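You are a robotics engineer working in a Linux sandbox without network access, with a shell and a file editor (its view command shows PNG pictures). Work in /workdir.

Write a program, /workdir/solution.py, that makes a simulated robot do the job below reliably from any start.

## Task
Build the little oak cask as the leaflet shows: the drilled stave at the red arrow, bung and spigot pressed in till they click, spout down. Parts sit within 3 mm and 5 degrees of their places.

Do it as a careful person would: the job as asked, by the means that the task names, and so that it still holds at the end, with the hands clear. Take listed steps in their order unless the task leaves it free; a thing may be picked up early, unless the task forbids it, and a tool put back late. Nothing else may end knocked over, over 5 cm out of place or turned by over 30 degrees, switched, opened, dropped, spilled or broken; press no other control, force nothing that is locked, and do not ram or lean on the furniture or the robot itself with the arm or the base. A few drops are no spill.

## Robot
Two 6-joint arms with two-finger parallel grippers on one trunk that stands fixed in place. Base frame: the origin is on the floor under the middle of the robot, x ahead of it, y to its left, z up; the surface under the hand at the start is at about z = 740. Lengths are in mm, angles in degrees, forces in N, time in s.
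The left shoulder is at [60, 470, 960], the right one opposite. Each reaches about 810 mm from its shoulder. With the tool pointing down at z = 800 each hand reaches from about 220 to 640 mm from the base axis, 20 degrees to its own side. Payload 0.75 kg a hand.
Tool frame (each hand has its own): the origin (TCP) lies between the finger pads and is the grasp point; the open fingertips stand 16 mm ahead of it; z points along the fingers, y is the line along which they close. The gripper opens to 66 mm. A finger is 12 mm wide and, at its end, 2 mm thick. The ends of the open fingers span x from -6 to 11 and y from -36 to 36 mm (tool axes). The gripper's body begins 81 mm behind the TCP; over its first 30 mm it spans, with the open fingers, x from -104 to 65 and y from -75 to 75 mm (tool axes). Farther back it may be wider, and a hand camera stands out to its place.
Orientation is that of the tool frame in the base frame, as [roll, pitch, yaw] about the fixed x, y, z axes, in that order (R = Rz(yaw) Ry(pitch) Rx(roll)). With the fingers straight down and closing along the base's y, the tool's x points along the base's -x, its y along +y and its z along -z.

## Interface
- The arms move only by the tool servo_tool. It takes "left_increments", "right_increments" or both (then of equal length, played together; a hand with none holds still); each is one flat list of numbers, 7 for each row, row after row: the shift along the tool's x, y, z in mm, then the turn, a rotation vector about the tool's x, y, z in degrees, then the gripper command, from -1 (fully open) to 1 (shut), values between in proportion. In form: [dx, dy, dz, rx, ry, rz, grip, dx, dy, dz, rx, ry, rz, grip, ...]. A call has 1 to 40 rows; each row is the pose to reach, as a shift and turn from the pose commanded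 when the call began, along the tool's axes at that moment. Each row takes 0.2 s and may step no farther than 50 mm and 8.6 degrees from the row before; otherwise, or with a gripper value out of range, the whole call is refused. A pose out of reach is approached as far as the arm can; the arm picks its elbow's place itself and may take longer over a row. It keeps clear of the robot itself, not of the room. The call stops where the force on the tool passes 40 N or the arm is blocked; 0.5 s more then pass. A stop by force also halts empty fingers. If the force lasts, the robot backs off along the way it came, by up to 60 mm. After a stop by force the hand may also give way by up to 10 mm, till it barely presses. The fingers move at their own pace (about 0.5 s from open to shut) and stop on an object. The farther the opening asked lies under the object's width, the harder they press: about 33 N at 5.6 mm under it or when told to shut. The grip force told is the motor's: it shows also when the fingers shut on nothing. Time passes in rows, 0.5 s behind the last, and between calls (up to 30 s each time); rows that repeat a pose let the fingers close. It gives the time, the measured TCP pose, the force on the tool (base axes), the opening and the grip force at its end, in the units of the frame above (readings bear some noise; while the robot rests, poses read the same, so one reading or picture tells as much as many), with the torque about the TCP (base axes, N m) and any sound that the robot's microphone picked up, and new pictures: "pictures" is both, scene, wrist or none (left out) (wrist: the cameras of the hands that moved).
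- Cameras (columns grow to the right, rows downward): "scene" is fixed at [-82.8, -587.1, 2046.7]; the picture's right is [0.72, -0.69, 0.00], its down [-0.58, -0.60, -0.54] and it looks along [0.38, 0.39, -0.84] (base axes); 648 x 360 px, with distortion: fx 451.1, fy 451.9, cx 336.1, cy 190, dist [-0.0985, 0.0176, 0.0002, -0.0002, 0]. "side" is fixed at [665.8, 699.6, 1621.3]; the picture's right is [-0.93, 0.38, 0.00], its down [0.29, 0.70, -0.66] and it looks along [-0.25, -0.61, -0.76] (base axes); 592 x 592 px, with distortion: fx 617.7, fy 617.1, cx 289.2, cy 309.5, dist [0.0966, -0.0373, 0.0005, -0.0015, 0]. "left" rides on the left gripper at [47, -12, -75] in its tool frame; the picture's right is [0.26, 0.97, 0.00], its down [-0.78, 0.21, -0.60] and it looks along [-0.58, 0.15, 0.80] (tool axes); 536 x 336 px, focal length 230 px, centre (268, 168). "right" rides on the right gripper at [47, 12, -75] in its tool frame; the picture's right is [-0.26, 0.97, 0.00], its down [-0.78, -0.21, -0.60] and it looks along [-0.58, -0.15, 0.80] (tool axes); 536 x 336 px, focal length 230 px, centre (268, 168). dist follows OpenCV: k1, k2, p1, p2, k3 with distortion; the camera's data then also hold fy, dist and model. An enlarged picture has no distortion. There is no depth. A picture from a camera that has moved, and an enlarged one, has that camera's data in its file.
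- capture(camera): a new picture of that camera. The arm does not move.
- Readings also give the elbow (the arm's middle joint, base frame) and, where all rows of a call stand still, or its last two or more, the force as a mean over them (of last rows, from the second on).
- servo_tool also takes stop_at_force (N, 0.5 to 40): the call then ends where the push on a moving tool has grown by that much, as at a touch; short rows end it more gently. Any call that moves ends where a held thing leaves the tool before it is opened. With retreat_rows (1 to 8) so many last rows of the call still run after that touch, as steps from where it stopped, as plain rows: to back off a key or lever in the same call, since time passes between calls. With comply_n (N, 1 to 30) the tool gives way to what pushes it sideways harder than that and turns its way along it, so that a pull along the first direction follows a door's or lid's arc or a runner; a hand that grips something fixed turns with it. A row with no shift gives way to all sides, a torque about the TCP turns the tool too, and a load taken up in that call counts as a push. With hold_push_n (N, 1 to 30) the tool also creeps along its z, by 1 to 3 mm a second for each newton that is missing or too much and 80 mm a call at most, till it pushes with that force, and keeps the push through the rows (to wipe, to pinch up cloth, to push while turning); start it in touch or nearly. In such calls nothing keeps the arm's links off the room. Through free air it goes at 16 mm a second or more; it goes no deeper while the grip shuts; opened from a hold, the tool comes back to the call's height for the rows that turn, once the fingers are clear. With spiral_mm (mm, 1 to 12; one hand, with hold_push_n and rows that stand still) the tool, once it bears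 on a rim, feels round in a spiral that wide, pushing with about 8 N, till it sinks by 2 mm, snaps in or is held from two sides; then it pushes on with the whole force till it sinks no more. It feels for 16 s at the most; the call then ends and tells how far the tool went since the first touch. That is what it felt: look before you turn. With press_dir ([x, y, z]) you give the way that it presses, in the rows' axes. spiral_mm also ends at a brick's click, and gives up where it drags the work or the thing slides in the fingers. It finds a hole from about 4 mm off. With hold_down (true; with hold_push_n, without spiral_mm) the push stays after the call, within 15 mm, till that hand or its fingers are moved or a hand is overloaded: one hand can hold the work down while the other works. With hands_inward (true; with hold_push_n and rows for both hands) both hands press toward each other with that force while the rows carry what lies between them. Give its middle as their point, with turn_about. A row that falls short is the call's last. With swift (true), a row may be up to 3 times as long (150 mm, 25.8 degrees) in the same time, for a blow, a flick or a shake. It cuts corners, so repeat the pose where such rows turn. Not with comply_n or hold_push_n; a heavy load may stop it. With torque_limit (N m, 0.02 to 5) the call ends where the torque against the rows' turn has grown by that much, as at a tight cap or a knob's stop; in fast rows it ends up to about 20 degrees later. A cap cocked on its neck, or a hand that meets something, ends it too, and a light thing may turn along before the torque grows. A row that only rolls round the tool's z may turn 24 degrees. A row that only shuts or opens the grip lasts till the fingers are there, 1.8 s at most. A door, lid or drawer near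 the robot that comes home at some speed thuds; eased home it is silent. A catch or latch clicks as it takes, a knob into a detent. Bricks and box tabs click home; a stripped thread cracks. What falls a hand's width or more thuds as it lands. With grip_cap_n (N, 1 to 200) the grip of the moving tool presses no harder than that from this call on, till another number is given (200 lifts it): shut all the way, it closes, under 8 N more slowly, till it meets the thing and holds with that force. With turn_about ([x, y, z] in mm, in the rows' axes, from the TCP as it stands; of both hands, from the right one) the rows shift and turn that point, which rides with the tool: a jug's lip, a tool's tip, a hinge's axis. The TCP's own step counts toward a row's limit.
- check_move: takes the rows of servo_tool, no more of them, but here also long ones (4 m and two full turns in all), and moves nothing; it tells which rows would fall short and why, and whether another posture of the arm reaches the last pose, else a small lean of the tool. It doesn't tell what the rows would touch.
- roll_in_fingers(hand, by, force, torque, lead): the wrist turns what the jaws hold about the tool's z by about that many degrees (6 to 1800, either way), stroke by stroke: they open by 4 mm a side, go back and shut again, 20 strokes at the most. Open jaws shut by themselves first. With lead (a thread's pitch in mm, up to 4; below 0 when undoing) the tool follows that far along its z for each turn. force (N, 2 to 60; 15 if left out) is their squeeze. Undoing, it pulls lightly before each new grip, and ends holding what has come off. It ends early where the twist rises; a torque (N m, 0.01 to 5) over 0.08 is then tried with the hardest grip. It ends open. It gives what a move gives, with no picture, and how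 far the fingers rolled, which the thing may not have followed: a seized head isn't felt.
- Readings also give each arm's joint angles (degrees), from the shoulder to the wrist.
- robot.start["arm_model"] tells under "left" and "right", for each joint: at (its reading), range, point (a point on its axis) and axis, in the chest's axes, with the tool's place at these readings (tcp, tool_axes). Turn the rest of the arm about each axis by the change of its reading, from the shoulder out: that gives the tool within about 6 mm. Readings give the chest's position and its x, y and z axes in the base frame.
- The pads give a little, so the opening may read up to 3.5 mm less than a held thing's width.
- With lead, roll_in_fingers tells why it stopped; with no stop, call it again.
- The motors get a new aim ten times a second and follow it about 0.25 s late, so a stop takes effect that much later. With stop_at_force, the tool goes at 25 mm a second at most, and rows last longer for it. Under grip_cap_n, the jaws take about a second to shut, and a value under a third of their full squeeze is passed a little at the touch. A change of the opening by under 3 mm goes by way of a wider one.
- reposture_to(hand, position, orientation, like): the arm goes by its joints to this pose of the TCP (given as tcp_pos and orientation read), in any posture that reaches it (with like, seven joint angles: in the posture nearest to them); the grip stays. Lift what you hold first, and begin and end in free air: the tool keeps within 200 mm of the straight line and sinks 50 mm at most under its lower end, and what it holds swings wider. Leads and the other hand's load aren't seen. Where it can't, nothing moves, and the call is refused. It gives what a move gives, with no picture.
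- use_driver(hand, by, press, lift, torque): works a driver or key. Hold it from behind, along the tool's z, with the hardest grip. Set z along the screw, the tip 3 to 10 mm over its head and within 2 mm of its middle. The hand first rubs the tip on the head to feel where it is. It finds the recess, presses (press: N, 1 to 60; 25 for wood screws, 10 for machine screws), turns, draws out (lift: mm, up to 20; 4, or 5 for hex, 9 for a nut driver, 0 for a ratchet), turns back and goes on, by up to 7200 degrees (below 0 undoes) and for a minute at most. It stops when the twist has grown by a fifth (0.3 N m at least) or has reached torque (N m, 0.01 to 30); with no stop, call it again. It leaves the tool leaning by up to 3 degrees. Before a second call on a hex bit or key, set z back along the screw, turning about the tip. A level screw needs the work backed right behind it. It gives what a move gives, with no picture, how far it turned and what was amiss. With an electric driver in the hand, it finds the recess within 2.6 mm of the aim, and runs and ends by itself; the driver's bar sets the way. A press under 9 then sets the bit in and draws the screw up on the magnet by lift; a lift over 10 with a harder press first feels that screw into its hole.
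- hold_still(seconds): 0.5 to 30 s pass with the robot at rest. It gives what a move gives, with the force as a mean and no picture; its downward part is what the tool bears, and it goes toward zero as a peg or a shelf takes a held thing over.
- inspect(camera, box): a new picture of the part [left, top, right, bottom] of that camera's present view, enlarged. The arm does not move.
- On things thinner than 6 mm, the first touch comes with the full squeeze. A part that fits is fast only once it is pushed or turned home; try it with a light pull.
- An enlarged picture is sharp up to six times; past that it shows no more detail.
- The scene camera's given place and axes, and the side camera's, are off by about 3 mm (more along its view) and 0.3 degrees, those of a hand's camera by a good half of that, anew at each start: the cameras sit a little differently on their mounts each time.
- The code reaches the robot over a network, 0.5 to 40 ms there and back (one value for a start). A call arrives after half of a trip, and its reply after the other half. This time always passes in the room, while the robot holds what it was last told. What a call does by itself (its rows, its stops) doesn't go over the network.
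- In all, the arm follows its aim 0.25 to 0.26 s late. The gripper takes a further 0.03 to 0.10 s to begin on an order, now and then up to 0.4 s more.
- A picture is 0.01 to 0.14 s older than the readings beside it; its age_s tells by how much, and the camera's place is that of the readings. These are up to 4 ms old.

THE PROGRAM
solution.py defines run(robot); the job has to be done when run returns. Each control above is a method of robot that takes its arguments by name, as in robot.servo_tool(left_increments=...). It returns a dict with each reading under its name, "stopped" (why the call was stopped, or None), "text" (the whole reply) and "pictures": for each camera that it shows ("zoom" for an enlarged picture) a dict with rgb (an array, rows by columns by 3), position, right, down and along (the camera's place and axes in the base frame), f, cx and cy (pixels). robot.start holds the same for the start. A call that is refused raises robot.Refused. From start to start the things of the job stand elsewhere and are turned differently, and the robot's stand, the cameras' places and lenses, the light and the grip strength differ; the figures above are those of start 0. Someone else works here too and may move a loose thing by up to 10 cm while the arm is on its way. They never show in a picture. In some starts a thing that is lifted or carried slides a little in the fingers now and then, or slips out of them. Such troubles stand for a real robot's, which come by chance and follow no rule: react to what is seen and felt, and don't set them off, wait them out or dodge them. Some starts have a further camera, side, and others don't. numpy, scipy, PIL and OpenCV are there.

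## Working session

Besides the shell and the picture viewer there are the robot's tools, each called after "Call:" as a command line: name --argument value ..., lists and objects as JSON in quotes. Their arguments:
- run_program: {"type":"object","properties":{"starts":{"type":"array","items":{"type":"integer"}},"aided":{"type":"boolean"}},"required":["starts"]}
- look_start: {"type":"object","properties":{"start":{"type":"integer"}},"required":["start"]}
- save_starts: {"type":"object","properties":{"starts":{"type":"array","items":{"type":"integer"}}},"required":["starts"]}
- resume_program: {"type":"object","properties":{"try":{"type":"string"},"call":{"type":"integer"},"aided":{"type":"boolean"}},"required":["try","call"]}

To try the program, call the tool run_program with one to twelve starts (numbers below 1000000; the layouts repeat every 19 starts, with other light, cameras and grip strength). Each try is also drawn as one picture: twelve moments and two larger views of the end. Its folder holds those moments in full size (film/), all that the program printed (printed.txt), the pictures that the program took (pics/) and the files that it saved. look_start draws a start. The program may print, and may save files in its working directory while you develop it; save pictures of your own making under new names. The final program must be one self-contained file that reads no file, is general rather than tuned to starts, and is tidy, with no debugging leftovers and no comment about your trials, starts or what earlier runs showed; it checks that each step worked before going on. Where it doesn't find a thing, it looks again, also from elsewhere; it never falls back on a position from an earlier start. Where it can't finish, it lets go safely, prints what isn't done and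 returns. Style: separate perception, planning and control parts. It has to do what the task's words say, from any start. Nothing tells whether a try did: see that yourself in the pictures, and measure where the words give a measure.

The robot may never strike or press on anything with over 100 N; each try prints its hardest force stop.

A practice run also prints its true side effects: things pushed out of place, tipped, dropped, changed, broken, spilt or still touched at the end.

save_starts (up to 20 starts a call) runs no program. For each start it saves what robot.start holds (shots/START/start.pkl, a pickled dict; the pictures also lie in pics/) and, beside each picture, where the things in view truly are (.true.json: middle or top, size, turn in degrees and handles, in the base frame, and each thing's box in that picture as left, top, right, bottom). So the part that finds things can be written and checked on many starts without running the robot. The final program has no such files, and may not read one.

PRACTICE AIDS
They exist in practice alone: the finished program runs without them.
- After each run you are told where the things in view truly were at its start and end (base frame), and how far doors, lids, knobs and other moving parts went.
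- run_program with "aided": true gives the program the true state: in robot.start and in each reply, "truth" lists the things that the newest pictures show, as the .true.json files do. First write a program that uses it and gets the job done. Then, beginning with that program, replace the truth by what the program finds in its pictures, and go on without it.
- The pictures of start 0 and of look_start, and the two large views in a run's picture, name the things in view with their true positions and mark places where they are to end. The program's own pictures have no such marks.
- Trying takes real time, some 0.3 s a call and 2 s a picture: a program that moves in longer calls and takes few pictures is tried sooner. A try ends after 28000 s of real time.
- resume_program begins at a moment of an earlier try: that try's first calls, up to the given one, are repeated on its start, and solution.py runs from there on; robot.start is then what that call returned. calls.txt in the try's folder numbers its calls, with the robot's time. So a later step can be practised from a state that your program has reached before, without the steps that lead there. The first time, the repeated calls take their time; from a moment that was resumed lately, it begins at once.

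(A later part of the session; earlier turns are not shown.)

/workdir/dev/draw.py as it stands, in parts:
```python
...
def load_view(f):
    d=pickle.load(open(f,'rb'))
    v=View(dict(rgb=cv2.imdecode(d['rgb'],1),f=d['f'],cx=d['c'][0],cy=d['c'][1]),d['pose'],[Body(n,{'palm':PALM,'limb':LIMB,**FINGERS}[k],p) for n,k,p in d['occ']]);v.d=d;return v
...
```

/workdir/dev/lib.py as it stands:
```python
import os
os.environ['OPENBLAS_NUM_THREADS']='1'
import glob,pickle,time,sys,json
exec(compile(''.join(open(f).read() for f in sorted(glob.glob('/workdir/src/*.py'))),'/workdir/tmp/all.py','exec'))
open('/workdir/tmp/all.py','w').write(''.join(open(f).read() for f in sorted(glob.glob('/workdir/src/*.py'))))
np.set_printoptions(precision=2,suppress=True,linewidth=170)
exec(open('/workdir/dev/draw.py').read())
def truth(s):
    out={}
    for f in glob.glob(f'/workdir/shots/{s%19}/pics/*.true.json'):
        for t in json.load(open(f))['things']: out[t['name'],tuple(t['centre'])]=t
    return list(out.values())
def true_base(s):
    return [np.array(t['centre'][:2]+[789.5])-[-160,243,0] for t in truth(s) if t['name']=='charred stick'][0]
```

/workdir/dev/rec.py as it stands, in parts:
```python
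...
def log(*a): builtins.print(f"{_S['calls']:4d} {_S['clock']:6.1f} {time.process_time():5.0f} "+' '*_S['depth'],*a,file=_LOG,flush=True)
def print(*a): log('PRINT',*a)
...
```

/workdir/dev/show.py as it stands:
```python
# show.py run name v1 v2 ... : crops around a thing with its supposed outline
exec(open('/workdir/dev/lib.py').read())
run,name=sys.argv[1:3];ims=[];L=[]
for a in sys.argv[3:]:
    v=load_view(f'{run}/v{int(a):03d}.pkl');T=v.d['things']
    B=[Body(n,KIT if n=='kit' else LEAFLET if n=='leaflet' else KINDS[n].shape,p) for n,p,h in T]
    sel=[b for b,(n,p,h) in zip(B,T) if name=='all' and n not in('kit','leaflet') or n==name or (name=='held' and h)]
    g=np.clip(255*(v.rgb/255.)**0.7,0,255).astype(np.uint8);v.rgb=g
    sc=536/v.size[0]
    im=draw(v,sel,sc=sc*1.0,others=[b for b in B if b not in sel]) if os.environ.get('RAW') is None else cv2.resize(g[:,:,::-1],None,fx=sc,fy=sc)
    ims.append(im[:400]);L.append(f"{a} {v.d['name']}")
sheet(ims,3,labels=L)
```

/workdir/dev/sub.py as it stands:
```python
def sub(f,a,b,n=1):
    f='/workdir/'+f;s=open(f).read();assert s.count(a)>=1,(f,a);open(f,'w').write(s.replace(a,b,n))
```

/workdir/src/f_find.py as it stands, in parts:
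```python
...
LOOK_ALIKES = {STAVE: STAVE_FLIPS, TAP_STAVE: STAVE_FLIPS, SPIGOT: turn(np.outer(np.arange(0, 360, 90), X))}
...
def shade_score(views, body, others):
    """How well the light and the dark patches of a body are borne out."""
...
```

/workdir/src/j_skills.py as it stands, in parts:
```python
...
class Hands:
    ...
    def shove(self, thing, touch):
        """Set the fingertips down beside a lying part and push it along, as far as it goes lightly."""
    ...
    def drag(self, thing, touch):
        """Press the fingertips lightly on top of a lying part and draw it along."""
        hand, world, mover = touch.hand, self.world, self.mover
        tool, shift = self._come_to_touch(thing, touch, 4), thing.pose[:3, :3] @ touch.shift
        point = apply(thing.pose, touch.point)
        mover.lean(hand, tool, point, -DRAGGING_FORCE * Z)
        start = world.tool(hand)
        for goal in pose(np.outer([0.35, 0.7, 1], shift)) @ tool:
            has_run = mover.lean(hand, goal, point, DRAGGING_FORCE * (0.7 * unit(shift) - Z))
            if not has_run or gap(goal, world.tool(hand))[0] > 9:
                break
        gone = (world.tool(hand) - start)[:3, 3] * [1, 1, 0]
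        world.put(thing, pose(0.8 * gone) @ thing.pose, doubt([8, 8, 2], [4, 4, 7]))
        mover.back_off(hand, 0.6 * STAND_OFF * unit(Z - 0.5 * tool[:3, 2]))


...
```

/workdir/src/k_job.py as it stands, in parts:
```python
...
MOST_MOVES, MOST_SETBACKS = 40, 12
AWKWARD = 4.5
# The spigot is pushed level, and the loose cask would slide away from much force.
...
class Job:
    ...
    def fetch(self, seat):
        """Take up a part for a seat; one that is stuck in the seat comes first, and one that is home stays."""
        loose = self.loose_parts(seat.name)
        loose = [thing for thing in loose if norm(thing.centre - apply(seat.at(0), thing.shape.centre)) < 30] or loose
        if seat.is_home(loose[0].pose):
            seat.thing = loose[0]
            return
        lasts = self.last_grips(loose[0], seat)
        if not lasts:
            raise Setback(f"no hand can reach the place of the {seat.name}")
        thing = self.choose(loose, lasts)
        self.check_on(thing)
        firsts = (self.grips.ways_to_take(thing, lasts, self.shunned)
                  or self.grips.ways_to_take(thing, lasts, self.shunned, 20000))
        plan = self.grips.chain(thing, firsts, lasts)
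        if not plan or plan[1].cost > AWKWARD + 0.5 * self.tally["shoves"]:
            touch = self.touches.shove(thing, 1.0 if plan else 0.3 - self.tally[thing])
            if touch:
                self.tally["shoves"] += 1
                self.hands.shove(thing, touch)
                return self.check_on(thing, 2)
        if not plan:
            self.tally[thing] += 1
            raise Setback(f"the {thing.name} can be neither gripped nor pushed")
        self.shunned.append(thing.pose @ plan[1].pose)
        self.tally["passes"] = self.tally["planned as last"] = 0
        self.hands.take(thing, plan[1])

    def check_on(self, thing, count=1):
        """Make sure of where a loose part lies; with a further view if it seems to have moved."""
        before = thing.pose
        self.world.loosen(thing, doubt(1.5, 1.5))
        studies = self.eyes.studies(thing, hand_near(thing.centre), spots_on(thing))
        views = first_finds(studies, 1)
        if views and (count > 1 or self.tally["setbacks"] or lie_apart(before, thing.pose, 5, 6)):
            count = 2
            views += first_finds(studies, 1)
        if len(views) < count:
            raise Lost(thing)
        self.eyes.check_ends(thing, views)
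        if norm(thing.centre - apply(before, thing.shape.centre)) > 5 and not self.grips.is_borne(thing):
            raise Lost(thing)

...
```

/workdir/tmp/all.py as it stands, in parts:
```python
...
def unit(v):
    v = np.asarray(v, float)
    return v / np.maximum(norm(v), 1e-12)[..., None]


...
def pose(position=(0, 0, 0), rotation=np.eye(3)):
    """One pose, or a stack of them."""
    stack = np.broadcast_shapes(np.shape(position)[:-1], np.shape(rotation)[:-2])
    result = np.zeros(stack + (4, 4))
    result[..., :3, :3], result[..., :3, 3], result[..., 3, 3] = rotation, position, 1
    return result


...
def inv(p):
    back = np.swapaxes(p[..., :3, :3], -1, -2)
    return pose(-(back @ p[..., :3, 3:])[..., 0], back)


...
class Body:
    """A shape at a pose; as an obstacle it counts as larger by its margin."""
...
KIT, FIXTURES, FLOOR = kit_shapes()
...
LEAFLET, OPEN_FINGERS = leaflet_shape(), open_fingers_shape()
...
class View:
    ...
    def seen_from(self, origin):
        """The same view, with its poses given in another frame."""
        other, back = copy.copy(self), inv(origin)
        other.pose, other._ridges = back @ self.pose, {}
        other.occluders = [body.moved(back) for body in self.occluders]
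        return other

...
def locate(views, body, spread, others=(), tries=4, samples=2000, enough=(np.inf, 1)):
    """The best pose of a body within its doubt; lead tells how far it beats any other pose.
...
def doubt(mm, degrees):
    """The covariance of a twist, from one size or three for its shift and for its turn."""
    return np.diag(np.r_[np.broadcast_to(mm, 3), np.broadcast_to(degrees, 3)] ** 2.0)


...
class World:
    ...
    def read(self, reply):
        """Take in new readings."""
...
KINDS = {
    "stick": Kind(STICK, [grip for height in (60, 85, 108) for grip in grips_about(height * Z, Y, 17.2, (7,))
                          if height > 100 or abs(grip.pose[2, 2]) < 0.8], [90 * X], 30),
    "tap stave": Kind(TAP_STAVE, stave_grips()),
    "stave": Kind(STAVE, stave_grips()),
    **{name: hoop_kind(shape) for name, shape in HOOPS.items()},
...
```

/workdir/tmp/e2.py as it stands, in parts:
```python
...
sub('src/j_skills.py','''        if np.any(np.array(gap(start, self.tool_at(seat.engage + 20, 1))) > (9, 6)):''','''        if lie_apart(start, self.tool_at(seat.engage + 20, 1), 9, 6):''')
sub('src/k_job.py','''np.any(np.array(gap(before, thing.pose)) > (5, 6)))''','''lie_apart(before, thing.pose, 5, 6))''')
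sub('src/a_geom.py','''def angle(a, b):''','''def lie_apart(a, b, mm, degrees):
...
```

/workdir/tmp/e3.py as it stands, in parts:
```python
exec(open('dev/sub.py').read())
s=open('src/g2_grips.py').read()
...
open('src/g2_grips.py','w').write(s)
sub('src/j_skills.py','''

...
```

Call:
run_program --starts '[14,7,15]'

```text
start 14: the program ran to its end; ended at 213 s after 93 calls; force stops 0; side effects: none; picture: runs/025_start14/film.png
truly, at the start (base frame, mm): tap stave middle [505.0, 179.0, 838.0], turned -90.0 degrees; oak stave middle [475.0, 125.0, 784.0], turned -38.0 degrees; oak stave middle [555.0, 306.0, 756.0], turned -174.0 degrees; oak stave middle [689.0, 404.0, 749.0], turned 41.0 degrees; oak stave middle [673.0, 196.0, 756.0], turned -167.0 degrees; oak stave middle [537.0, 147.0, 756.0], turned -179.0 degrees; oak stave middle [602.0, 116.0, 836.0], turned -90.0 degrees; oak stave middle [440.0, 433.0, 755.0], turned 12.0 degrees; oak stave middle [526.0, 270.0, 773.0], turned 83.0 degrees; oak stave middle [497.0, 224.0, 836.0], turned -90.0 degrees; iron hoop middle [640.0, -408.0, 758.0], turned -68.0 degrees; steel hoop middle [391.0, -139.0, 758.0], turned -71.0 degrees; brass hoop middle [424.0, -371.0, 758.0], turned -30.0 degrees; charred stick middle [408.0, 223.0, 813.0], turned -90.0 degrees; cask lid middle [567.0, -182.0, 766.0], turned -103.0 degrees; cork bung middle [374.0, 130.0, 763.0], turned -65.0 degrees
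truly, at the end (base frame, mm): tap stave middle [505.0, 179.0, 838.0], turned -90.0 degrees; oak stave middle [475.0, 125.0, 784.0], turned -37.0 degrees; oak stave middle [555.0, 306.0, 756.0], turned -174.0 degrees; oak stave middle [701.0, 432.0, 749.0], turned 41.0 degrees; oak stave middle [674.0, 199.0, 756.0], turned -166.0 degrees; oak stave middle [537.0, 147.0, 756.0], turned -179.0 degrees; oak stave middle [602.0, 116.0, 836.0], turned -90.0 degrees; oak stave middle [440.0, 433.0, 755.0], turned 12.0 degrees; oak stave middle [528.0, 271.0, 773.0], turned 84.0 degrees; oak stave middle [497.0, 224.0, 836.0], turned -90.0 degrees; iron hoop middle [640.0, -408.0, 758.0], turned -68.0 degrees; steel hoop middle [391.0, -139.0, 758.0], turned -71.0 degrees; brass hoop middle [424.0, -371.0, 758.0], turned -30.0 degrees; charred stick middle [408.0, 223.0, 813.0], turned -90.0 degrees; cask lid middle [567.0, -182.0, 766.0], turned -103.0 degrees; cork bung middle [374.0, 130.0, 763.0], turned -65.0 degrees
seated 0 cpu 51

start 7: the program ran to its end; ended at 236 s after 94 calls; force stops 0; side effects: none; picture: runs/025_start7/film.png
truly, at the start (base frame, mm): tap stave middle [447.0, 120.0, 836.0], turned -90.0 degrees; oak stave middle [386.0, 65.0, 763.0], turned 153.0 degrees; oak stave middle [697.0, 307.0, 748.0], turned 112.0 degrees; oak stave middle [701.0, 288.0, 762.0], turned -9.0 degrees; oak stave middle [552.0, 174.0, 836.0], turned -90.0 degrees; oak stave middle [611.0, 113.0, 756.0], turned -165.0 degrees; oak stave middle [569.0, 96.0, 776.0], turned -55.0 degrees; oak stave middle [397.0, 266.0, 756.0], turned -169.0 degrees; oak stave middle [447.0, 228.0, 836.0], turned -90.0 degrees; oak stave middle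 [544.0, 275.0, 776.0], turned -32.0 degrees; iron hoop middle [624.0, -394.0, 760.0], turned -100.0 degrees; steel hoop middle [343.0, -217.0, 758.0], turned -109.0 degrees; brass hoop middle [372.0, -466.0, 758.0], turned -69.0 degrees; charred stick middle [358.0, 173.0, 813.0], turned -90.0 degrees; cask lid middle [551.0, -245.0, 766.0], turned -90.0 degrees; cork bung middle [297.0, 91.0, 754.0], turned 29.0 degrees
truly, at the end (base frame, mm): tap stave middle [447.0, 120.0, 836.0], turned -90.0 degrees; oak stave middle [364.0, 36.0, 756.0], turned 151.0 degrees; oak stave middle [719.0, 325.0, 746.0], turned 114.0 degrees; oak stave middle [744.0, 270.0, 749.0], turned -52.0 degrees; oak stave middle [552.0, 174.0, 836.0], turned -90.0 degrees; oak stave middle [611.0, 113.0, 756.0], turned -165.0 degrees; oak stave middle [569.0, 96.0, 776.0], turned -55.0 degrees; oak stave middle [383.0, 295.0, 756.0], turned -168.0 degrees; oak stave middle [447.0, 228.0, 836.0], turned -90.0 degrees; oak stave middle [544.0, 275.0, 776.0], turned -32.0 degrees; iron hoop middle [624.0, -394.0, 760.0], turned -100.0 degrees; steel hoop middle [343.0, -217.0, 758.0], turned -109.0 degrees; brass hoop middle [372.0, -466.0, 758.0], turned -69.0 degrees; charred stick middle [358.0, 173.0, 813.0], turned -90.0 degrees; cask lid middle [551.0, -245.0, 766.0], turned -90.0 degrees; cork bung middle [297.0, 91.0, 754.0], turned 29.0 degrees
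seated 0 cpu 51

start 15: the program ran to its end; ended at 243 s after 104 calls; force stops 0; side effects: none; picture: runs/025_start15/film.png
truly, at the start (base frame, mm): tap stave middle [497.0, 220.0, 836.0], turned -90.0 degrees; oak stave middle [547.0, 237.0, 758.0], turned 10.0 degrees; oak stave middle [605.0, 434.0, 756.0], turned -89.0 degrees; oak stave middle [653.0, 431.0, 775.0], turned -11.0 degrees; oak stave middle [602.0, 274.0, 836.0], turned -90.0 degrees; oak stave middle [674.0, 257.0, 756.0], turned 170.0 degrees; oak stave middle [602.0, 166.0, 836.0], turned -90.0 degrees; oak stave middle [584.0, 434.0, 772.0], turned -39.0 degrees; oak stave middle [449.0, 320.0, 756.0], turned 179.0 degrees; oak stave middle [599.0, 337.0, 776.0], turned -94.0 degrees; iron hoop middle [661.0, -283.0, 760.0], turned -7.0 degrees; steel hoop middle [451.0, -150.0, 758.0], turned -90.0 degrees; brass hoop middle [451.0, -350.0, 758.0], turned 73.0 degrees; charred stick middle [408.0, 273.0, 813.0], turned -90.0 degrees; cask lid middle [601.0, -145.0, 766.0], turned -90.0 degrees; cork bung middle [408.0, 217.0, 771.0], turned -90.0 degrees
truly, at the end (base frame, mm): tap stave middle [497.0, 220.0, 836.0], turned -90.0 degrees; oak stave middle [547.0, 237.0, 758.0], turned 10.0 degrees; oak stave middle [610.0, 458.0, 746.0], turned -89.0 degrees; oak stave middle [657.0, 466.0, 765.0], turned -12.0 degrees; oak stave middle [602.0, 274.0, 836.0], turned -90.0 degrees; oak stave middle [674.0, 257.0, 756.0], turned 170.0 degrees; oak stave middle [602.0, 166.0, 836.0], turned -90.0 degrees; oak stave middle [551.0, 496.0, 755.0], turned -59.0 degrees; oak stave middle [439.0, 408.0, 756.0], turned -179.0 degrees; oak stave middle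 [599.0, 337.0, 776.0], turned -94.0 degrees; iron hoop middle [661.0, -283.0, 760.0], turned -7.0 degrees; steel hoop middle [451.0, -150.0, 758.0], turned -90.0 degrees; brass hoop middle [451.0, -350.0, 758.0], turned 73.0 degrees; charred stick middle [408.0, 273.0, 813.0], turned -90.0 degrees; cask lid middle [601.0, -145.0, 766.0], turned -90.0 degrees; cork bung middle [408.0, 217.0, 771.0], turned -90.0 degrees
seated 0 cpu 56
```

```bash
cd /workdir; for n in 14 7 15; do grep -E "flat|drag|RESULT|lean|lost|etback|STOP" runs/025_start$n/log.txt | cut -c17-230; echo; done
```

```text
3  flat [('stave@[121. 425. -40.]', np.float64(4.6), np.float64(1.0)), ('stave@[105. 216. -33.]', np.float64(3.3), np.float64(-0.99)), ('stave@[-42. 290. -16.]', np.float64(2.3), np.float64(-1.0)), ('stave@[-128.  
5  drag stave@[121. 425. -43.] T(left,p[ 8.  0. 73.],s[ 0. 22. 10.],z[-0.89  0.44 -0.13])
5   lean left [-0. -0. -4.] F [-2.3, 0.1, 12.3] off [0.11 0.83 1.27] ok
5   lean left [ 1.2  2.5 -4. ] F [-6.5, -2.4, 9.1] off [1.61 5.84 1.3 ] ok
5   lean left [ 1.2  2.5 -4. ] F [-8.2, -2.6, 10.3] off [0.3  5.55 1.28] ok
5   lean left [ 1.2  2.5 -4. ] F [-9.7, -2.0, 10.7] off [1.57 7.34 1.21] ok
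8  RESULT up 1.0 planned [10. 22.  0.] expected [ 9. 22.  0.] got [11.7 27.5  1.6] turn [0. 1. 0.]
1  drag stave@[105. 216. -34.] T(left,p[-7.  0. 78.],s[-0. -0. 16.],z[ 0.81 -0.36 -0.46])
1   lean left [-0. -0. -4.] F [1.1, -0.2, 11.6] off [-0.21 -0.42  0.79] ok
1   lean left [-0.6  2.7 -4. ] F [-1.1, -4.2, 12.0] off [-1.17 -3.66  0.61] ok
1   lean left [-0.6  2.7 -4. ] F [5.9, -6.8, 11.2] off [-0.26 -3.83  0.53] ok
1   lean left [-0.6  2.7 -4. ] F [2.5, -5.6, 11.5] off [-0.17 -2.96  0.52] ok
3  RESULT up -1.0 planned [-3. 15.  0.] expected [-3. 10.  1.] got [ 2.6 -0.1 -0.1] turn [-0.  1.  0.]
9  drag stave@[-42. 290. -16.] T(left,p[-7.  0. 82.],s[-2. 15. 11.],z[ 0.99 -0.04 -0.11])
0   lean left [-0. -0. -4.] F [0.7, -0.8, 11.5] off [-1.27 -0.58  0.72] ok
0   lean left [ 1.9  2.  -4. ] F [-4.8, 0.1, 6.4] off [ 5.19  9.59 -0.7 ] ok
1  RESULT up -0.99 planned [13. 14.  0.] expected [ 9. 12.  0.] got [ 2.3  0.4 -1.8] turn [ 1. -0.  1.]

4  flat [('stave@[179. 376. -42.]', np.float64(4.4), np.float64(-0.98)), ('stave@[-121.  336.  -32.]', np.float64(2.6), np.float64(-1.0)), ('stave@[-132.  135.  -26.]', np.float64(2.4), np.float64(-0.99)), ('stave@
6  drag stave@[178. 379. -44.] T(left,p[-7. -0. 61.],s[-2.  1. 27.],z[ 0.78 -0.36  0.52])
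6   lean left [-0. -0. -4.] F [1.2, -0.9, 1.6] off [-0.55 -1.35  1.3 ] ok
6   lean left [ 2.6  1.1 -4. ] F [-11.4, 0.5, 9.7] off [ 0.63 -0.05 -1.66] ok
6   lean left [ 2.6  1.1 -4. ] F [-10.9, 0.7, 8.5] off [-1.05  1.54 -2.05] ok
6   lean left [ 2.6  1.1 -4. ] F [-12.8, 0.9, 8.5] off [-0.63  1.87 -2.15] ok
9  RESULT up -0.98 planned [25. 11. -0.] expected [20.  9.  1.] got [21.4 19.  -3.7] turn [-7. -5.  2.]
1  drag stave@[-121.  337.  -32.] T(left,p[-7.  0. 66.],s[-0. 10. 27.],z[ 0.98 -0.14 -0.12])
2   lean left [-0. -0. -4.] F [-0.9, -0.9, 12.6] off [-1.44 -0.14 -0.23] ok
2   lean left [-1.4  2.4 -4. ] F [5.3, -4.0, 4.7] off [-2.49  1.77 -0.34] ok
2   lean left [-1.4  2.4 -4. ] F [5.1, -5.2, 5.6] off [-1.38  1.26 -0.6 ] ok
2   lean left [-1.4  2.4 -4. ] F [4.0, -5.3, 4.6] off [-1.45  1.8  -0.26] ok
4  RESULT up -1.0 planned [-15.  25.   0.] expected [-12.  21.  -1.] got [-14.5  28.3  -1.5] turn [ 1. -8.  0.]
9  drag stave@[-132.  135.  -26.] T(left,p[-7.  0. 55.],s[ -4.   2. -74.],z[ 1.    0.04 -0.08])
9   lean left [-0. -0. -4.] F [0.1, 0.1, 10.7] off [ 0.72 -0.22  0.03] ok
9   lean left [-1.3 -2.5 -4. ] F [-4.4, 9.8, 5.1] off [-12.43  -5.9   -5.31] ok
1  RESULT up -1.0 planned [-35. -65.   0.] expected [-20. -22.   0.] got [-21.5 -28.6  -6. ] turn [-5.  4. -2.]

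4  flat [('stave@[ 85. 402. -15.]', np.float64(4.3), np.float64(1.0)), ('stave@[ 17. 405. -17.]', np.float64(3.0), np.float64(1.0)), ('stave@[-119.  290.  -33.]', np.float64(2.7), np.float64(-1.0)), ('stave@[-21. 2
7  drag stave@[ 87. 401. -16.] T(left,p[ 8.  0. 65.],s[-1.  7. 17.],z[-0.99  0.14 -0.  ])
8   lean left [-0. -0. -4.] F [-1.7, -0.8, 12.4] off [-1.14 -0.37  1.3 ] ok
8   lean left [ 1.6  2.3 -4. ] F [-6.7, -2.6, 10.4] off [1.64 3.95 1.48] ok
8   lean left [ 1.6  2.3 -4. ] F [-11.0, 0.7, 3.7] off [-2.74 22.55 -8.09] ok
0  lost
0  RESULT up 1.0 planned [11. 15. -0.] expected [ 3. 27.  0.] got [ 4.3 30.4 -9. ] turn [-8.  3. -0.]
5  drag stave@[ 22. 436. -28.] T(left,p[ 8.  0. 70.],s[  3. -52.  -9.],z[-1.   -0.08  0.06])
5   lean left [-0. -0. -4.] F [-5.3, 0.1, 11.0] off [-1.69  0.12  0.62] ok
5   lean left [-2.4  1.5 -4. ] F [9.9, -1.1, 5.1] off [-3.86  6.29 -3.18] ok
5   lean left [-2.4  1.5 -4. ] F [7.6, 0.5, 1.8] off [-7.7  10.22 -7.09] ok
0  RESULT up 1.0 planned [-45.  27.   0.] expected [-30.  23.   0.] got [-38.8  31.3  -5.3] turn [-15. -15. -17.]
4  drag stave@[-119.  291.  -33.] T(left,p[-7.  0. 78.],s[-5. 13. 82.],z[0.98 0.22 0.04])
5   lean left [-0. -0. -4.] F [0.7, -1.7, 14.6] off [ 1.02 -0.5   1.87] ok
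5   lean left [-0.4  2.8 -4. ] F [6.4, -5.2, 6.8] off [1.07 3.22 1.75] ok
5   lean left [-0.4  2.8 -4. ] F [5.0, -4.4, 7.1] off [0.89 3.13 1.45] ok
5   lean left [-0.4  2.8 -4. ] F [5.1, -4.1, 6.5] off [0.17 4.35 1.19] ok
6  RESULT up -1.0 planned [-11.  82.  -0.] expected [-10.  69.   0.] got [-10.3  87.3   0.6] turn [-0.  0.  2.]
```

```bash
cd /workdir; cat > tmp/tk.py <<'EOF'
import glob,re,collections
R=[]
for f in sorted(glob.glob('runs/02[1-4]_*/log.txt')):
    L=open(f).read().split('\n')
    for i,l in enumerate(L):
        m=re.search(r' take (tap )?stave@\[(.*?)\] G\((\w+),w(\d+),o(\d+),c([\d.]+),f(-?\d+)',l)
        if m:
            res='ok';cks=0
            for k in L[i+1:i+80]:
                if 'Setback' in k: res=k.split('Setback: the ')[-1][-22:];break
                if '== CK' in k: cks+=1
                if cks==2 or 'hover' in k: break
            R.append((float(m[6]),int(m[4]),res))
for lo,hi in((0,1),(1,1.5),(1.5,2),(2,2.5),(2.5,3),(3,3.5),(3.5,4.5),(4.5,6),(6,20)):
    for nm,sel in(('thick',lambda w:w<22),('wide',lambda w:w>=22)):
        c=collections.Counter(r for c_,w,r in R if lo<=c_<hi and sel(w));print(lo,hi,nm,sum(c.values()),dict(c))
EOF
python tmp/tk.py; p(){ awk -v a=$2 -v b=$3 '$1>=a && $1<=b' runs/024_start$1/log.txt | grep -vE " v[0-9]+ " | cut -c1-190; }; p 51 102 200 | head -40
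```

```text
0 1 thick 83 {'ok': 77, "stave doesn't come up.": 4, 'way for the right arm.': 1, "ve isn't where it was.": 1}
0 1 wide 139 {'ok': 127, 'stave has shifted.': 2, "tave isn't to be seen.": 1, "'t gripped as planned.": 1, "ve isn't where it was.": 3, 'stave has slipped out.': 5}
1 1.5 thick 5 {"stave doesn't come up.": 1, 'ok': 3, "'t gripped as planned.": 1}
1 1.5 wide 32 {'ok': 27, "tave isn't to be seen.": 1, 'stave has shifted.': 1, "ve isn't where it was.": 2, "'t gripped as planned.": 1}
1.5 2 thick 7 {"tave isn't to be seen.": 3, 'stave has shifted.': 1, 'ok': 3}
1.5 2 wide 14 {'ok': 12, 'stave has slipped out.': 1, "tave isn't to be seen.": 1}
2 2.5 thick 3 {'ok': 3}
2 2.5 wide 14 {'ok': 11, 'stave has shifted.': 1, 'stave has slipped out.': 2}
2.5 3 thick 1 {"tave isn't to be seen.": 1}
2.5 3 wide 6 {'ok': 5, "'t gripped as planned.": 1}
3 3.5 thick 3 {"tave isn't to be seen.": 2, 'ok': 1}
3 3.5 wide 3 {'ok': 3}
3.5 4.5 thick 2 {"the right arm's reach.": 1, "tave isn't to be seen.": 1}
3.5 4.5 wide 8 {'ok': 4, 'stave has slipped out.': 2, 'stave has shifted.': 1, "'t gripped as planned.": 1}
4.5 6 thick 1 {'stave has slipped out.': 1}
4.5 6 wide 2 {'stave has shifted.': 1, "ve isn't where it was.": 1}
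6 20 thick 1 {"ve isn't where it was.": 1}
6 20 wide 14 {'stave has slipped out.': 4, "'t gripped as planned.": 3, "tave isn't to be seen.": 4, 'stave has shifted.': 2, "ve isn't where it was.": 1}
 102  226.7    56   miss fit stick 4 views 83/0.54/299 [0.39 0.38 0.2 ] home
 102  226.7    56  == CK tap stave S(180) seated 1
 102  226.7    56  find_tap_stave
 151  323.6    75  take_stock . . 6
 167  360.1   101  PRINT Setback: no tap stave is to be seen.
 167  360.1   101  == CK tap stave S(180) seated 1
 167  360.1   101  find_tap_stave
 179  404.0   108  check_on tap stave@[-70. 190.  47.]
 185  421.5   111  take tap stave@[-70. 190.  47.] G(right,w12,o30,c0.1,f261,p[-1.  0. 86.],y[-1. -0.  0.],z[ 0.   -0.87 -0.5 ])
 193  441.5   112   grip right 0.0 -> 10.4 F [-0.7, -2.6, 2.3]
 195  445.4   112   find_in_hand tap stave@[-73. 187.  77.]
 196  445.4   112  == CK tap stave S(180) seated 1
 196  445.4   112  insertion tap stave@[-74. 187.  77.] S(180) P(c0.4,s0,o24) G(right,w12,o66,c0.0,f-1,p[-3. -2. 86.],y[-1.    0.02 -0.02],z[-0.01 -0.85 -0.53])
```

```bash
cd /workdir; cat > tmp/e4.py <<'EOF'
exec(open('dev/sub.py').read())
sub('src/j_skills.py',"(0.7 * unit(shift) - Z)","(0.4 * unit(shift) - Z)")
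sub('src/j_skills.py',"pose(0.8 * gone) @ thing.pose","pose(0.9 * gone) @ thing.pose")
sub('src/k_job.py',"AWKWARD = 4.5","AWKWARD = 3.3")
sub('src/k_job.py','''        if not plan or plan[1].cost > AWKWARD + 0.5 * self.tally["shoves"]:
            touch = self.touches.shove(thing, 1.0 if plan else 0.3 - self.tally[thing])
            if touch:
                self.tally["shoves"] += 1
                self.hands.shove(thing, touch)
                return self.check_on(thing, 2)
''','''        excess = plan[1].cost - AWKWARD - 0.4 * self.tally["shifts"] if plan else np.inf
        if excess > 0 and self.shift(thing, 0.8 if excess < 1.2 else -0.3 - self.tally[thing]):
            return self.check_on(thing, 2)
''')
sub('src/k_job.py','''    def check_on(self, thing, count=1):''','''    def shift(self, thing, least_gain):
        """Drag or push a lying part to where it is less awkward by so much. Returns whether there was a way."""
        means = [(self.touches.drag, self.hands.drag), (self.touches.shove, self.hands.shove)]
        for plan, carry_out in means[::-1] if self.tally["shifts"] % 3 == 2 else means:
            touch = plan(thing, least_gain)
            if touch:
                self.tally["shifts"] += 1
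                carry_out(thing, touch)
                return True
        return False

    def check_on(self, thing, count=1):''')
EOF
python tmp/e4.py; p(){ awk -v a=$2 -v b=$3 '$1>=a && $1<=b' runs/024_start$1/log.txt | cut -c1-170; }; p 25 307 357; p 25 395 441 | grep -E " v[0-9]|take|etback"
```

```text
 307  637.6   146   v156 side f4062 | kit 111/0.53/111 d0.2,0.0
 307  637.6   147   miss fit stave 4 views 192/0.60/542 [-0.2   0.75  0.56] home
 307  637.6   147  == CK stave S(72) seated 5
 307  637.6   150  check_on stave@[-58. 144. -13.]
 309  645.2   150   v157 left f230 | kit 196/0.61/196 d0.5,0.1 | stave 76/0.70/77 d0.7,1.6
 310  645.2   156  take stave@[-57. 145. -13.] G(left,w34,o52,c0.2,f389,p[  5.   0. 110.],y[ 0. -1. -0.],z[-1.  0. -0.])
 310  645.2   156   v158 left f555 | kit 57/0.61/57 d0.2,0.1 | stave 77/0.74/77 d0.3,1.2
 312  656.7   156   v159 left f230 | kit 133/0.69/133 d1.2,0.2 | stave 42/0.73/42 d2.7,1.9
 314  658.9   156   v160 left f230 | kit 89/0.66/89 d1.1,0.1 | stave 41/0.69/41 d0.2,0.5
 316  662.3   157   grip left 0.0 -> 33.2 F [-4.0, 3.4, 1.8]
 317  664.2   157   find_in_hand stave@[-59. 145.  14.]
 318  664.2   157  v161 left f230 | kit 81/0.69/81 d1.0,0.1 | stave 30/0.67/30 d1.4,2.3
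 318  664.2   157  == CK stave S(72) seated 5
 318  664.2   161  pass_on stave@[-59. 146.  14.] G(right,w15,o66,c2.5,f138,p[ 0.  0. 30.],y[1. 0. 0.],z[ 0.  1. -0.]) .
 321  681.0   162   v162 left f230 | kit 124/0.64/124 d1.4,0.3 | stave 25/0.58/25 d0.3,1.7
 323  685.0   163   v163 right f230 | kit 136/0.58/136 d2.0,0.2 | stave 36/0.62/35 d1.8,2.7
 325  687.3   163   v164 right f230 | kit 112/0.58/112 d1.8,0.2 | stave 34/0.56/35 d0.4,0.7
 327  690.6   163   grip right 0.0 -> 13.4 F [-5.7, -4.0, 1.5]
 328  692.0   163   grip left 49.2 -> 49.1 F [0.9, -0.5, 0.6]
 330  694.5   163   v165 left f230 | kit 158/0.65/158 d0.3,0.1 | stave 45/0.75/45 d2.0,3.3
 331  694.5   164  v166 right f230 | kit 88/0.56/88 d0.9,0.2 | stave 12/0.51/12 d1.2,5.5
 331  694.5   164  == CK stave S(72) seated 5
 331  694.5   165  pass_on stave@[-50. -85. 108.] G(left,w12,o66,c0.5,f258,p[-1.  0. 86.],y[1. 0. 0.],z[ 0.   -0.97 -0.26]) .
 334  707.4   165   v167 right f230 | kit 59/0.57/59 d1.7,0.1 | stave 21/0.60/1 d2.1,2.1
 336  711.5   166   v168 left f230 | kit NO 0/0.00/0 | stave 45/0.72/43 d2.9,3.2
 338  713.8   166   v169 left f230 | kit NO -0/0.00/-0 | stave 61/0.73/64 d1.1,1.6
 340  717.2   166   grip left 0.0 -> 11.1 F [-7.1, 6.9, -0.4]
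 341  718.5   166   grip right 29.0 -> 28.8 F [0.5, 1.4, -2.4]
 343  720.9   166   v170 right f230 | kit 74/0.54/74 d1.8,0.1 | stave 37/0.62/4 d4.2,2.5
 344  720.9   167  v171 left f230 | kit NO 3/0.68/3 | stave 25/0.69/28 d1.9,1.0
 344  720.9   167  == CK stave S(72) seated 5
 344  720.9   167  insertion stave@[ -77. -111.  201.] S(72) P(c0.5,s0,o24) G(left,w12,o66,c0.0,f-1,p[-2.  1. 87.],y[ 1.   -0.02  0.01],z[-0.01 -0.98 -0.22])
 347  736.2   171  v172 right f230 | kit 188/0.53/188 d1.1,0.1 | stave 27/0.69/15 d3.2,3.8
 348  736.2   171  v173 right f689 | kit 54/0.47/54 d0.2,0.0 | stave 32/0.69/32 d1.7,1.3
 350  740.1   172  v174 right f230 | kit 166/0.52/166 d2.2,0.2 | stave 40/0.64/40 d2.1,0.9
 351  740.1   172  PRINT Setback: the stave is the other way round.
 351  740.1   172  v175 right f678 | kit 43/0.49/44 d0.1,0.1 | stave 42/0.59/42 d0.5,0.3
 351  740.1   172  == CK stave S(72) seated 5
 351  740.1   176  pass_on stave@[ 16.  62. 115.] G(right,w9,o66,c2.7,f410,p[ -2.   0. 135.],y[1. 0. 0.],z[ 0.    0.26 -0.97]) .
 354  759.6   179   v176 left f230 | kit 43/0.58/43 d2.5,0.3 | stave 9/0.47/3 d9.8,4.4
 356  765.0   179  PRINT Setback: the stave isn't where it was.
 356  765.0   179  recover stave@[-118. -195.  135.]
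 356  765.0   179   find_in_hand stave@[-118. -195.  135.]
 356  765.0   179    v177 right f230 | kit 93/0.47/96 d1.2,0.1 | stave NO 2/0.36/4
 357  765.0   179  v178 left f230 | kit 51/0.66/51 d0.4,0.0 | stave 16/0.50/16 d1.4,1.1
 357  765.0   179  == CK stave S(72) seated 5
 357  765.0   183  pass_on stave@[-119. -195.  136.] G(right,w9,o66,c2.7,f413,p[ -2.   0. 135.],y[1. 0. 0.],z[ 0.    0.71 -0.71]) .
 395  856.4   195  v191 side f1835 | kit 397/0.78/397 d0.2,0.0
 397  869.4   198   v192 left f230 | kit 115/0.62/115 d0.7,0.1 | stave 74/0.66/74 d1.3,2.6
 398  869.4   198   v193 left f512 | kit 29/0.64/30 d0.2,0.0 | stave 96/0.79/96 d0.2,0.3
 400  877.8   198   v194 left f230 | kit 137/0.66/137 d1.2,0.2 | stave 11/0.49/11 d0.2,0.2
 401  877.8   205  take stave@[ 75. 256. -18.] G(left,w34,o52,c0.2,f286,p[-0.  0. 84.],y[0. 1. 0.],z[0.87 0.   0.5 ])
 401  877.8   205   v195 left f941 | kit 27/0.48/27 d0.2,0.1 | stave 89/0.68/89 d0.7,1.1
 403  889.5   205   v196 left f230 | kit 55/0.68/55 d0.5,0.1 | stave 50/0.73/50 d2.0,1.6
 405  891.5   205   v197 left f230 | kit 38/0.72/38 d1.6,0.2 | stave 45/0.68/47 d1.2,0.5
 409  896.7   206  v198 left f230 | kit 28/0.78/28 d1.0,0.1 | stave 46/0.75/7 d0.8,0.6
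 411  909.5   210   v199 left f230 | kit 103/0.57/103 d1.7,0.1 | stave 36/0.65/36 d0.3,0.6
 413  915.1   211   v200 right f230 | kit 14/0.62/14 d1.2,0.1 | stave 33/0.54/33 d2.6,1.6
 415  917.1   211   v201 right f230 | kit 10/0.61/10 d0.9,0.1 | stave 31/0.52/31 d0.3,0.2
 420  924.1   211   v202 left f230 | kit 173/0.56/173 d1.1,0.0 | stave 52/0.74/52 d1.5,2.9
 421  924.1   212  v203 right f230 | kit 12/0.57/12 d1.0,0.1 | stave 19/0.46/19 d0.5,0.5
 423  930.2   213   v204 right f230 | kit 92/0.51/93 d2.3,0.5 | stave 25/0.52/25 d0.3,1.3
 425  937.5   213   v205 left f230 | kit 66/0.64/66 d3.4,0.3 | stave 59/0.69/60 d3.7,3.1
 427  939.7   214   v206 left f230 | kit 67/0.64/67 d2.8,0.2 | stave 62/0.66/63 d1.0,1.0
 432  946.7   214   v207 right f230 | kit 79/0.50/79 d0.8,0.1 | stave 38/0.55/39 d2.7,1.6
 433  946.7   215  v208 left f230 | kit 79/0.71/79 d3.0,0.3 | stave NO 2/0.38/2
 436  967.5   221  v209 right f230 | kit 90/0.46/90 d2.0,0.2 | stave 18/0.61/19 d5.6,2.8
 437  967.5   222  v210 right f795 | kit 93/0.60/93 d0.2,0.1 | stave 76/0.71/1 d2.3,1.3
 439  975.5   222  v211 right f230 | kit 85/0.51/85 d1.0,0.1 | stave 31/0.63/29 d0.9,0.3
 440  975.5   223  PRINT Setback: the stave is the other way round.
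 440  975.5   223  v212 right f529 | kit 52/0.56/52 d0.4,0.0 | stave 30/0.67/0 d4.2,0.7
```

```bash
cd /workdir; timeout 200 python -u dev/show.py runs/024_start25 held 168 173 175 205 210 212; grep -n "LOOK_ALIKES" -A3 src/f_find.py | head -12; sed -n '/^def shade_score/,/^def /p' src/f_find.py
```

```text
14:LOOK_ALIKES = {STAVE: STAVE_FLIPS, TAP_STAVE: STAVE_FLIPS, SPIGOT: turn(np.outer(np.arange(0, 360, 90), X))}
15-STAVE_STRAY = np.array([1.3, 1.3, 1, 1.3, 1.3, 6])
16-HOOP_COLOURS = {"iron hoop": (-1.7, 0.35), "steel hoop": (-0.42, 0.17), "brass hoop": (-0.5, 1.4)}
17-
def shade_score(views, body, others):
    """How well the light and the dark patches of a body are borne out."""
    points, normals, shades = np.split(body.shape.patches, [3, 6], 1)
    points, normals, score = apply(body.pose, points), normals @ body.pose[:3, :3].T, 0.0
    for view in views:
        seen = (dot(unit(view.eye - points), normals) > 0.25) & view.shows(points, others)
        score += view.lightness(view.project(points[seen])) @ shades[seen, 0]
    return score


def hoop_metal(views, body, others):
```

View /workdir/tmp/m.png

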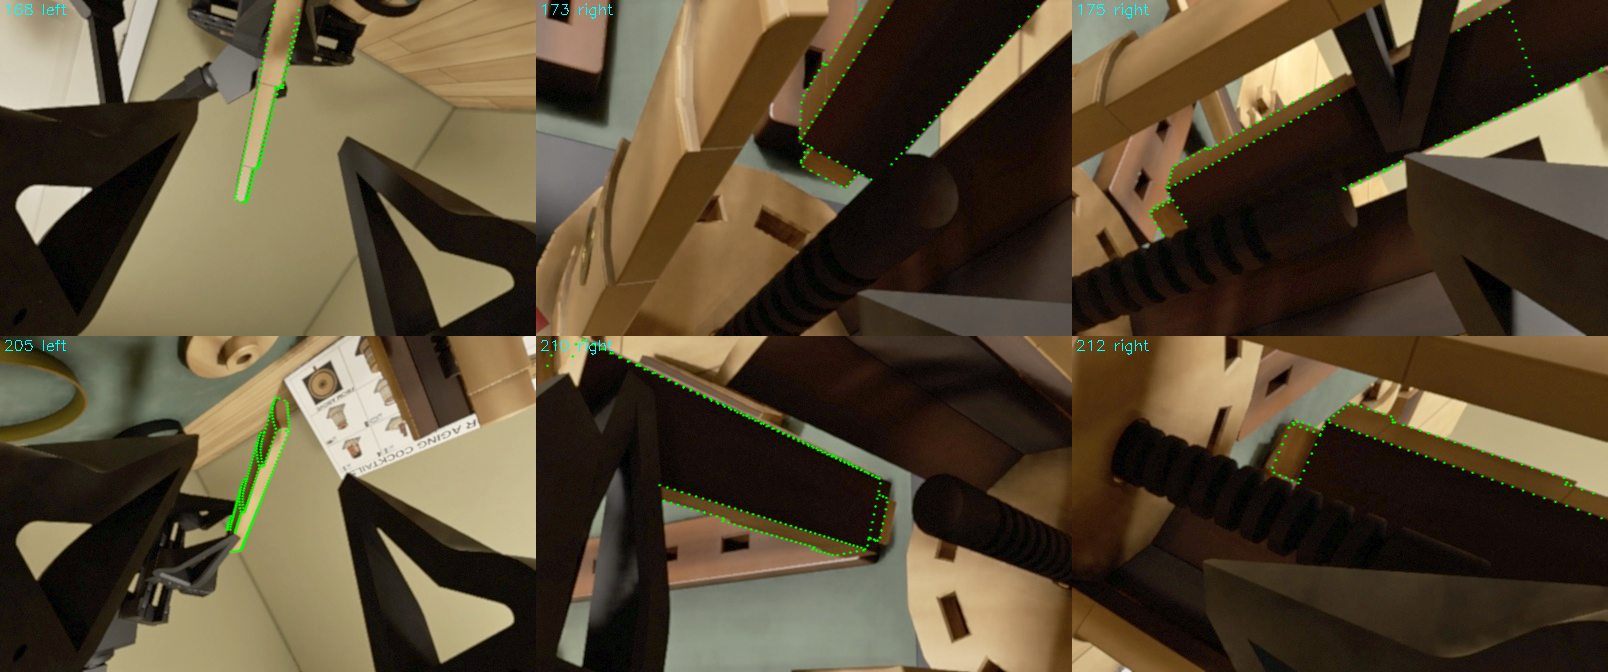

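```bash
cd /workdir; grep -H "other way round" runs/0[12]*/log.txt | cut -c1-110; sed -n 8,14p src/f_find.py; cat > tmp/t2.py <<'EOF'
exec(open('dev/lib.py').read())
def test(run,ks):
    V=[load_view(f'runs/{run}/v{k:03d}.pkl') for k in ks];T=V[-1].d['things'];kit=T[0][1]
    B=[Body(n,KIT if n=='kit' else LEAFLET if n=='leaflet' else KINDS[n].shape,inv(kit)@p) for n,p,h in T]
    th=[b for b,(n,p,h) in zip(B,T) if h][0];others=[b for b in B if b is not th]
    V=[v.seen_from(v.d['things'][0][1]) for v in V];out=[]
    for at in th.pose@LOOK_ALIKES[th.shape]:
        f=locate(V,Body('',th.shape,at),doubt(3,3),others,2,400);out.append('%.0f/%.2f/%.0f%+.0f'%(f.score,f.share,f.in_sight,shade_score(V,Body('',th.shape,f.pose),others)))
    print(run,ks,out)
test('024_start25',[173,175]);test('024_start25',[172,174]);test('024_start25',[210,212]);test('024_start25',[209,211])
EOF
timeout 100 python -u tmp/t2.py
```

```text
runs/024_start25/log.txt: 351  740.1   172  PRINT Setback: the stave is the other way round.
runs/024_start25/log.txt: 440  975.5   223  PRINT Setback: the stave is the other way round.
STRAIGHT_EDGE = Shape(marks=[(np.array([-40 * Z, 40 * Z]), np.array([X, -X]))],
                      blocks=[box(-1, 1, -1, 1, -40, 40)], spacing=7)
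LENGTHWISE = (np.abs(STAVE.tangents[:, 2]) > 0.9) & ~STAVE.rounded
STAVE_WAIST = np.flatnonzero(LENGTHWISE & (np.abs(STAVE.points[:, 2] - 75) < 55))[::7]
STAVE_EDGES = np.r_[np.flatnonzero(LENGTHWISE)[::6], np.flatnonzero(np.abs(STAVE.tangents[:, 2]) < 0.9)[::3]]
STAVE_FLIPS = pose([-0.5, 0, 75]) @ turn(180 * np.array([0 * X, X, Y, Z])) @ pose([0.5, 0, -75])
LOOK_ALIKES = {STAVE: STAVE_FLIPS, TAP_STAVE: STAVE_FLIPS, SPIGOT: turn(np.outer(np.arange(0, 360, 90), X))}
024_start25 [173, 175] ['54/0.51/207+4', '64/0.63/174+5', '7/0.34/133-3', '7/0.30/183-3']
024_start25 [172, 174] ['72/0.65/183+5', '73/0.66/179+6', '16/0.36/159-4', '24/0.40/170-3']
024_start25 [210, 212] ['69/0.52/260+6', '95/0.68/224+6', '28/0.41/176-4', '33/0.39/254-4']
024_start25 [209, 211] ['51/0.63/136+6', '46/0.61/134+7', '22/0.43/126-3', '23/0.44/130-3']
```

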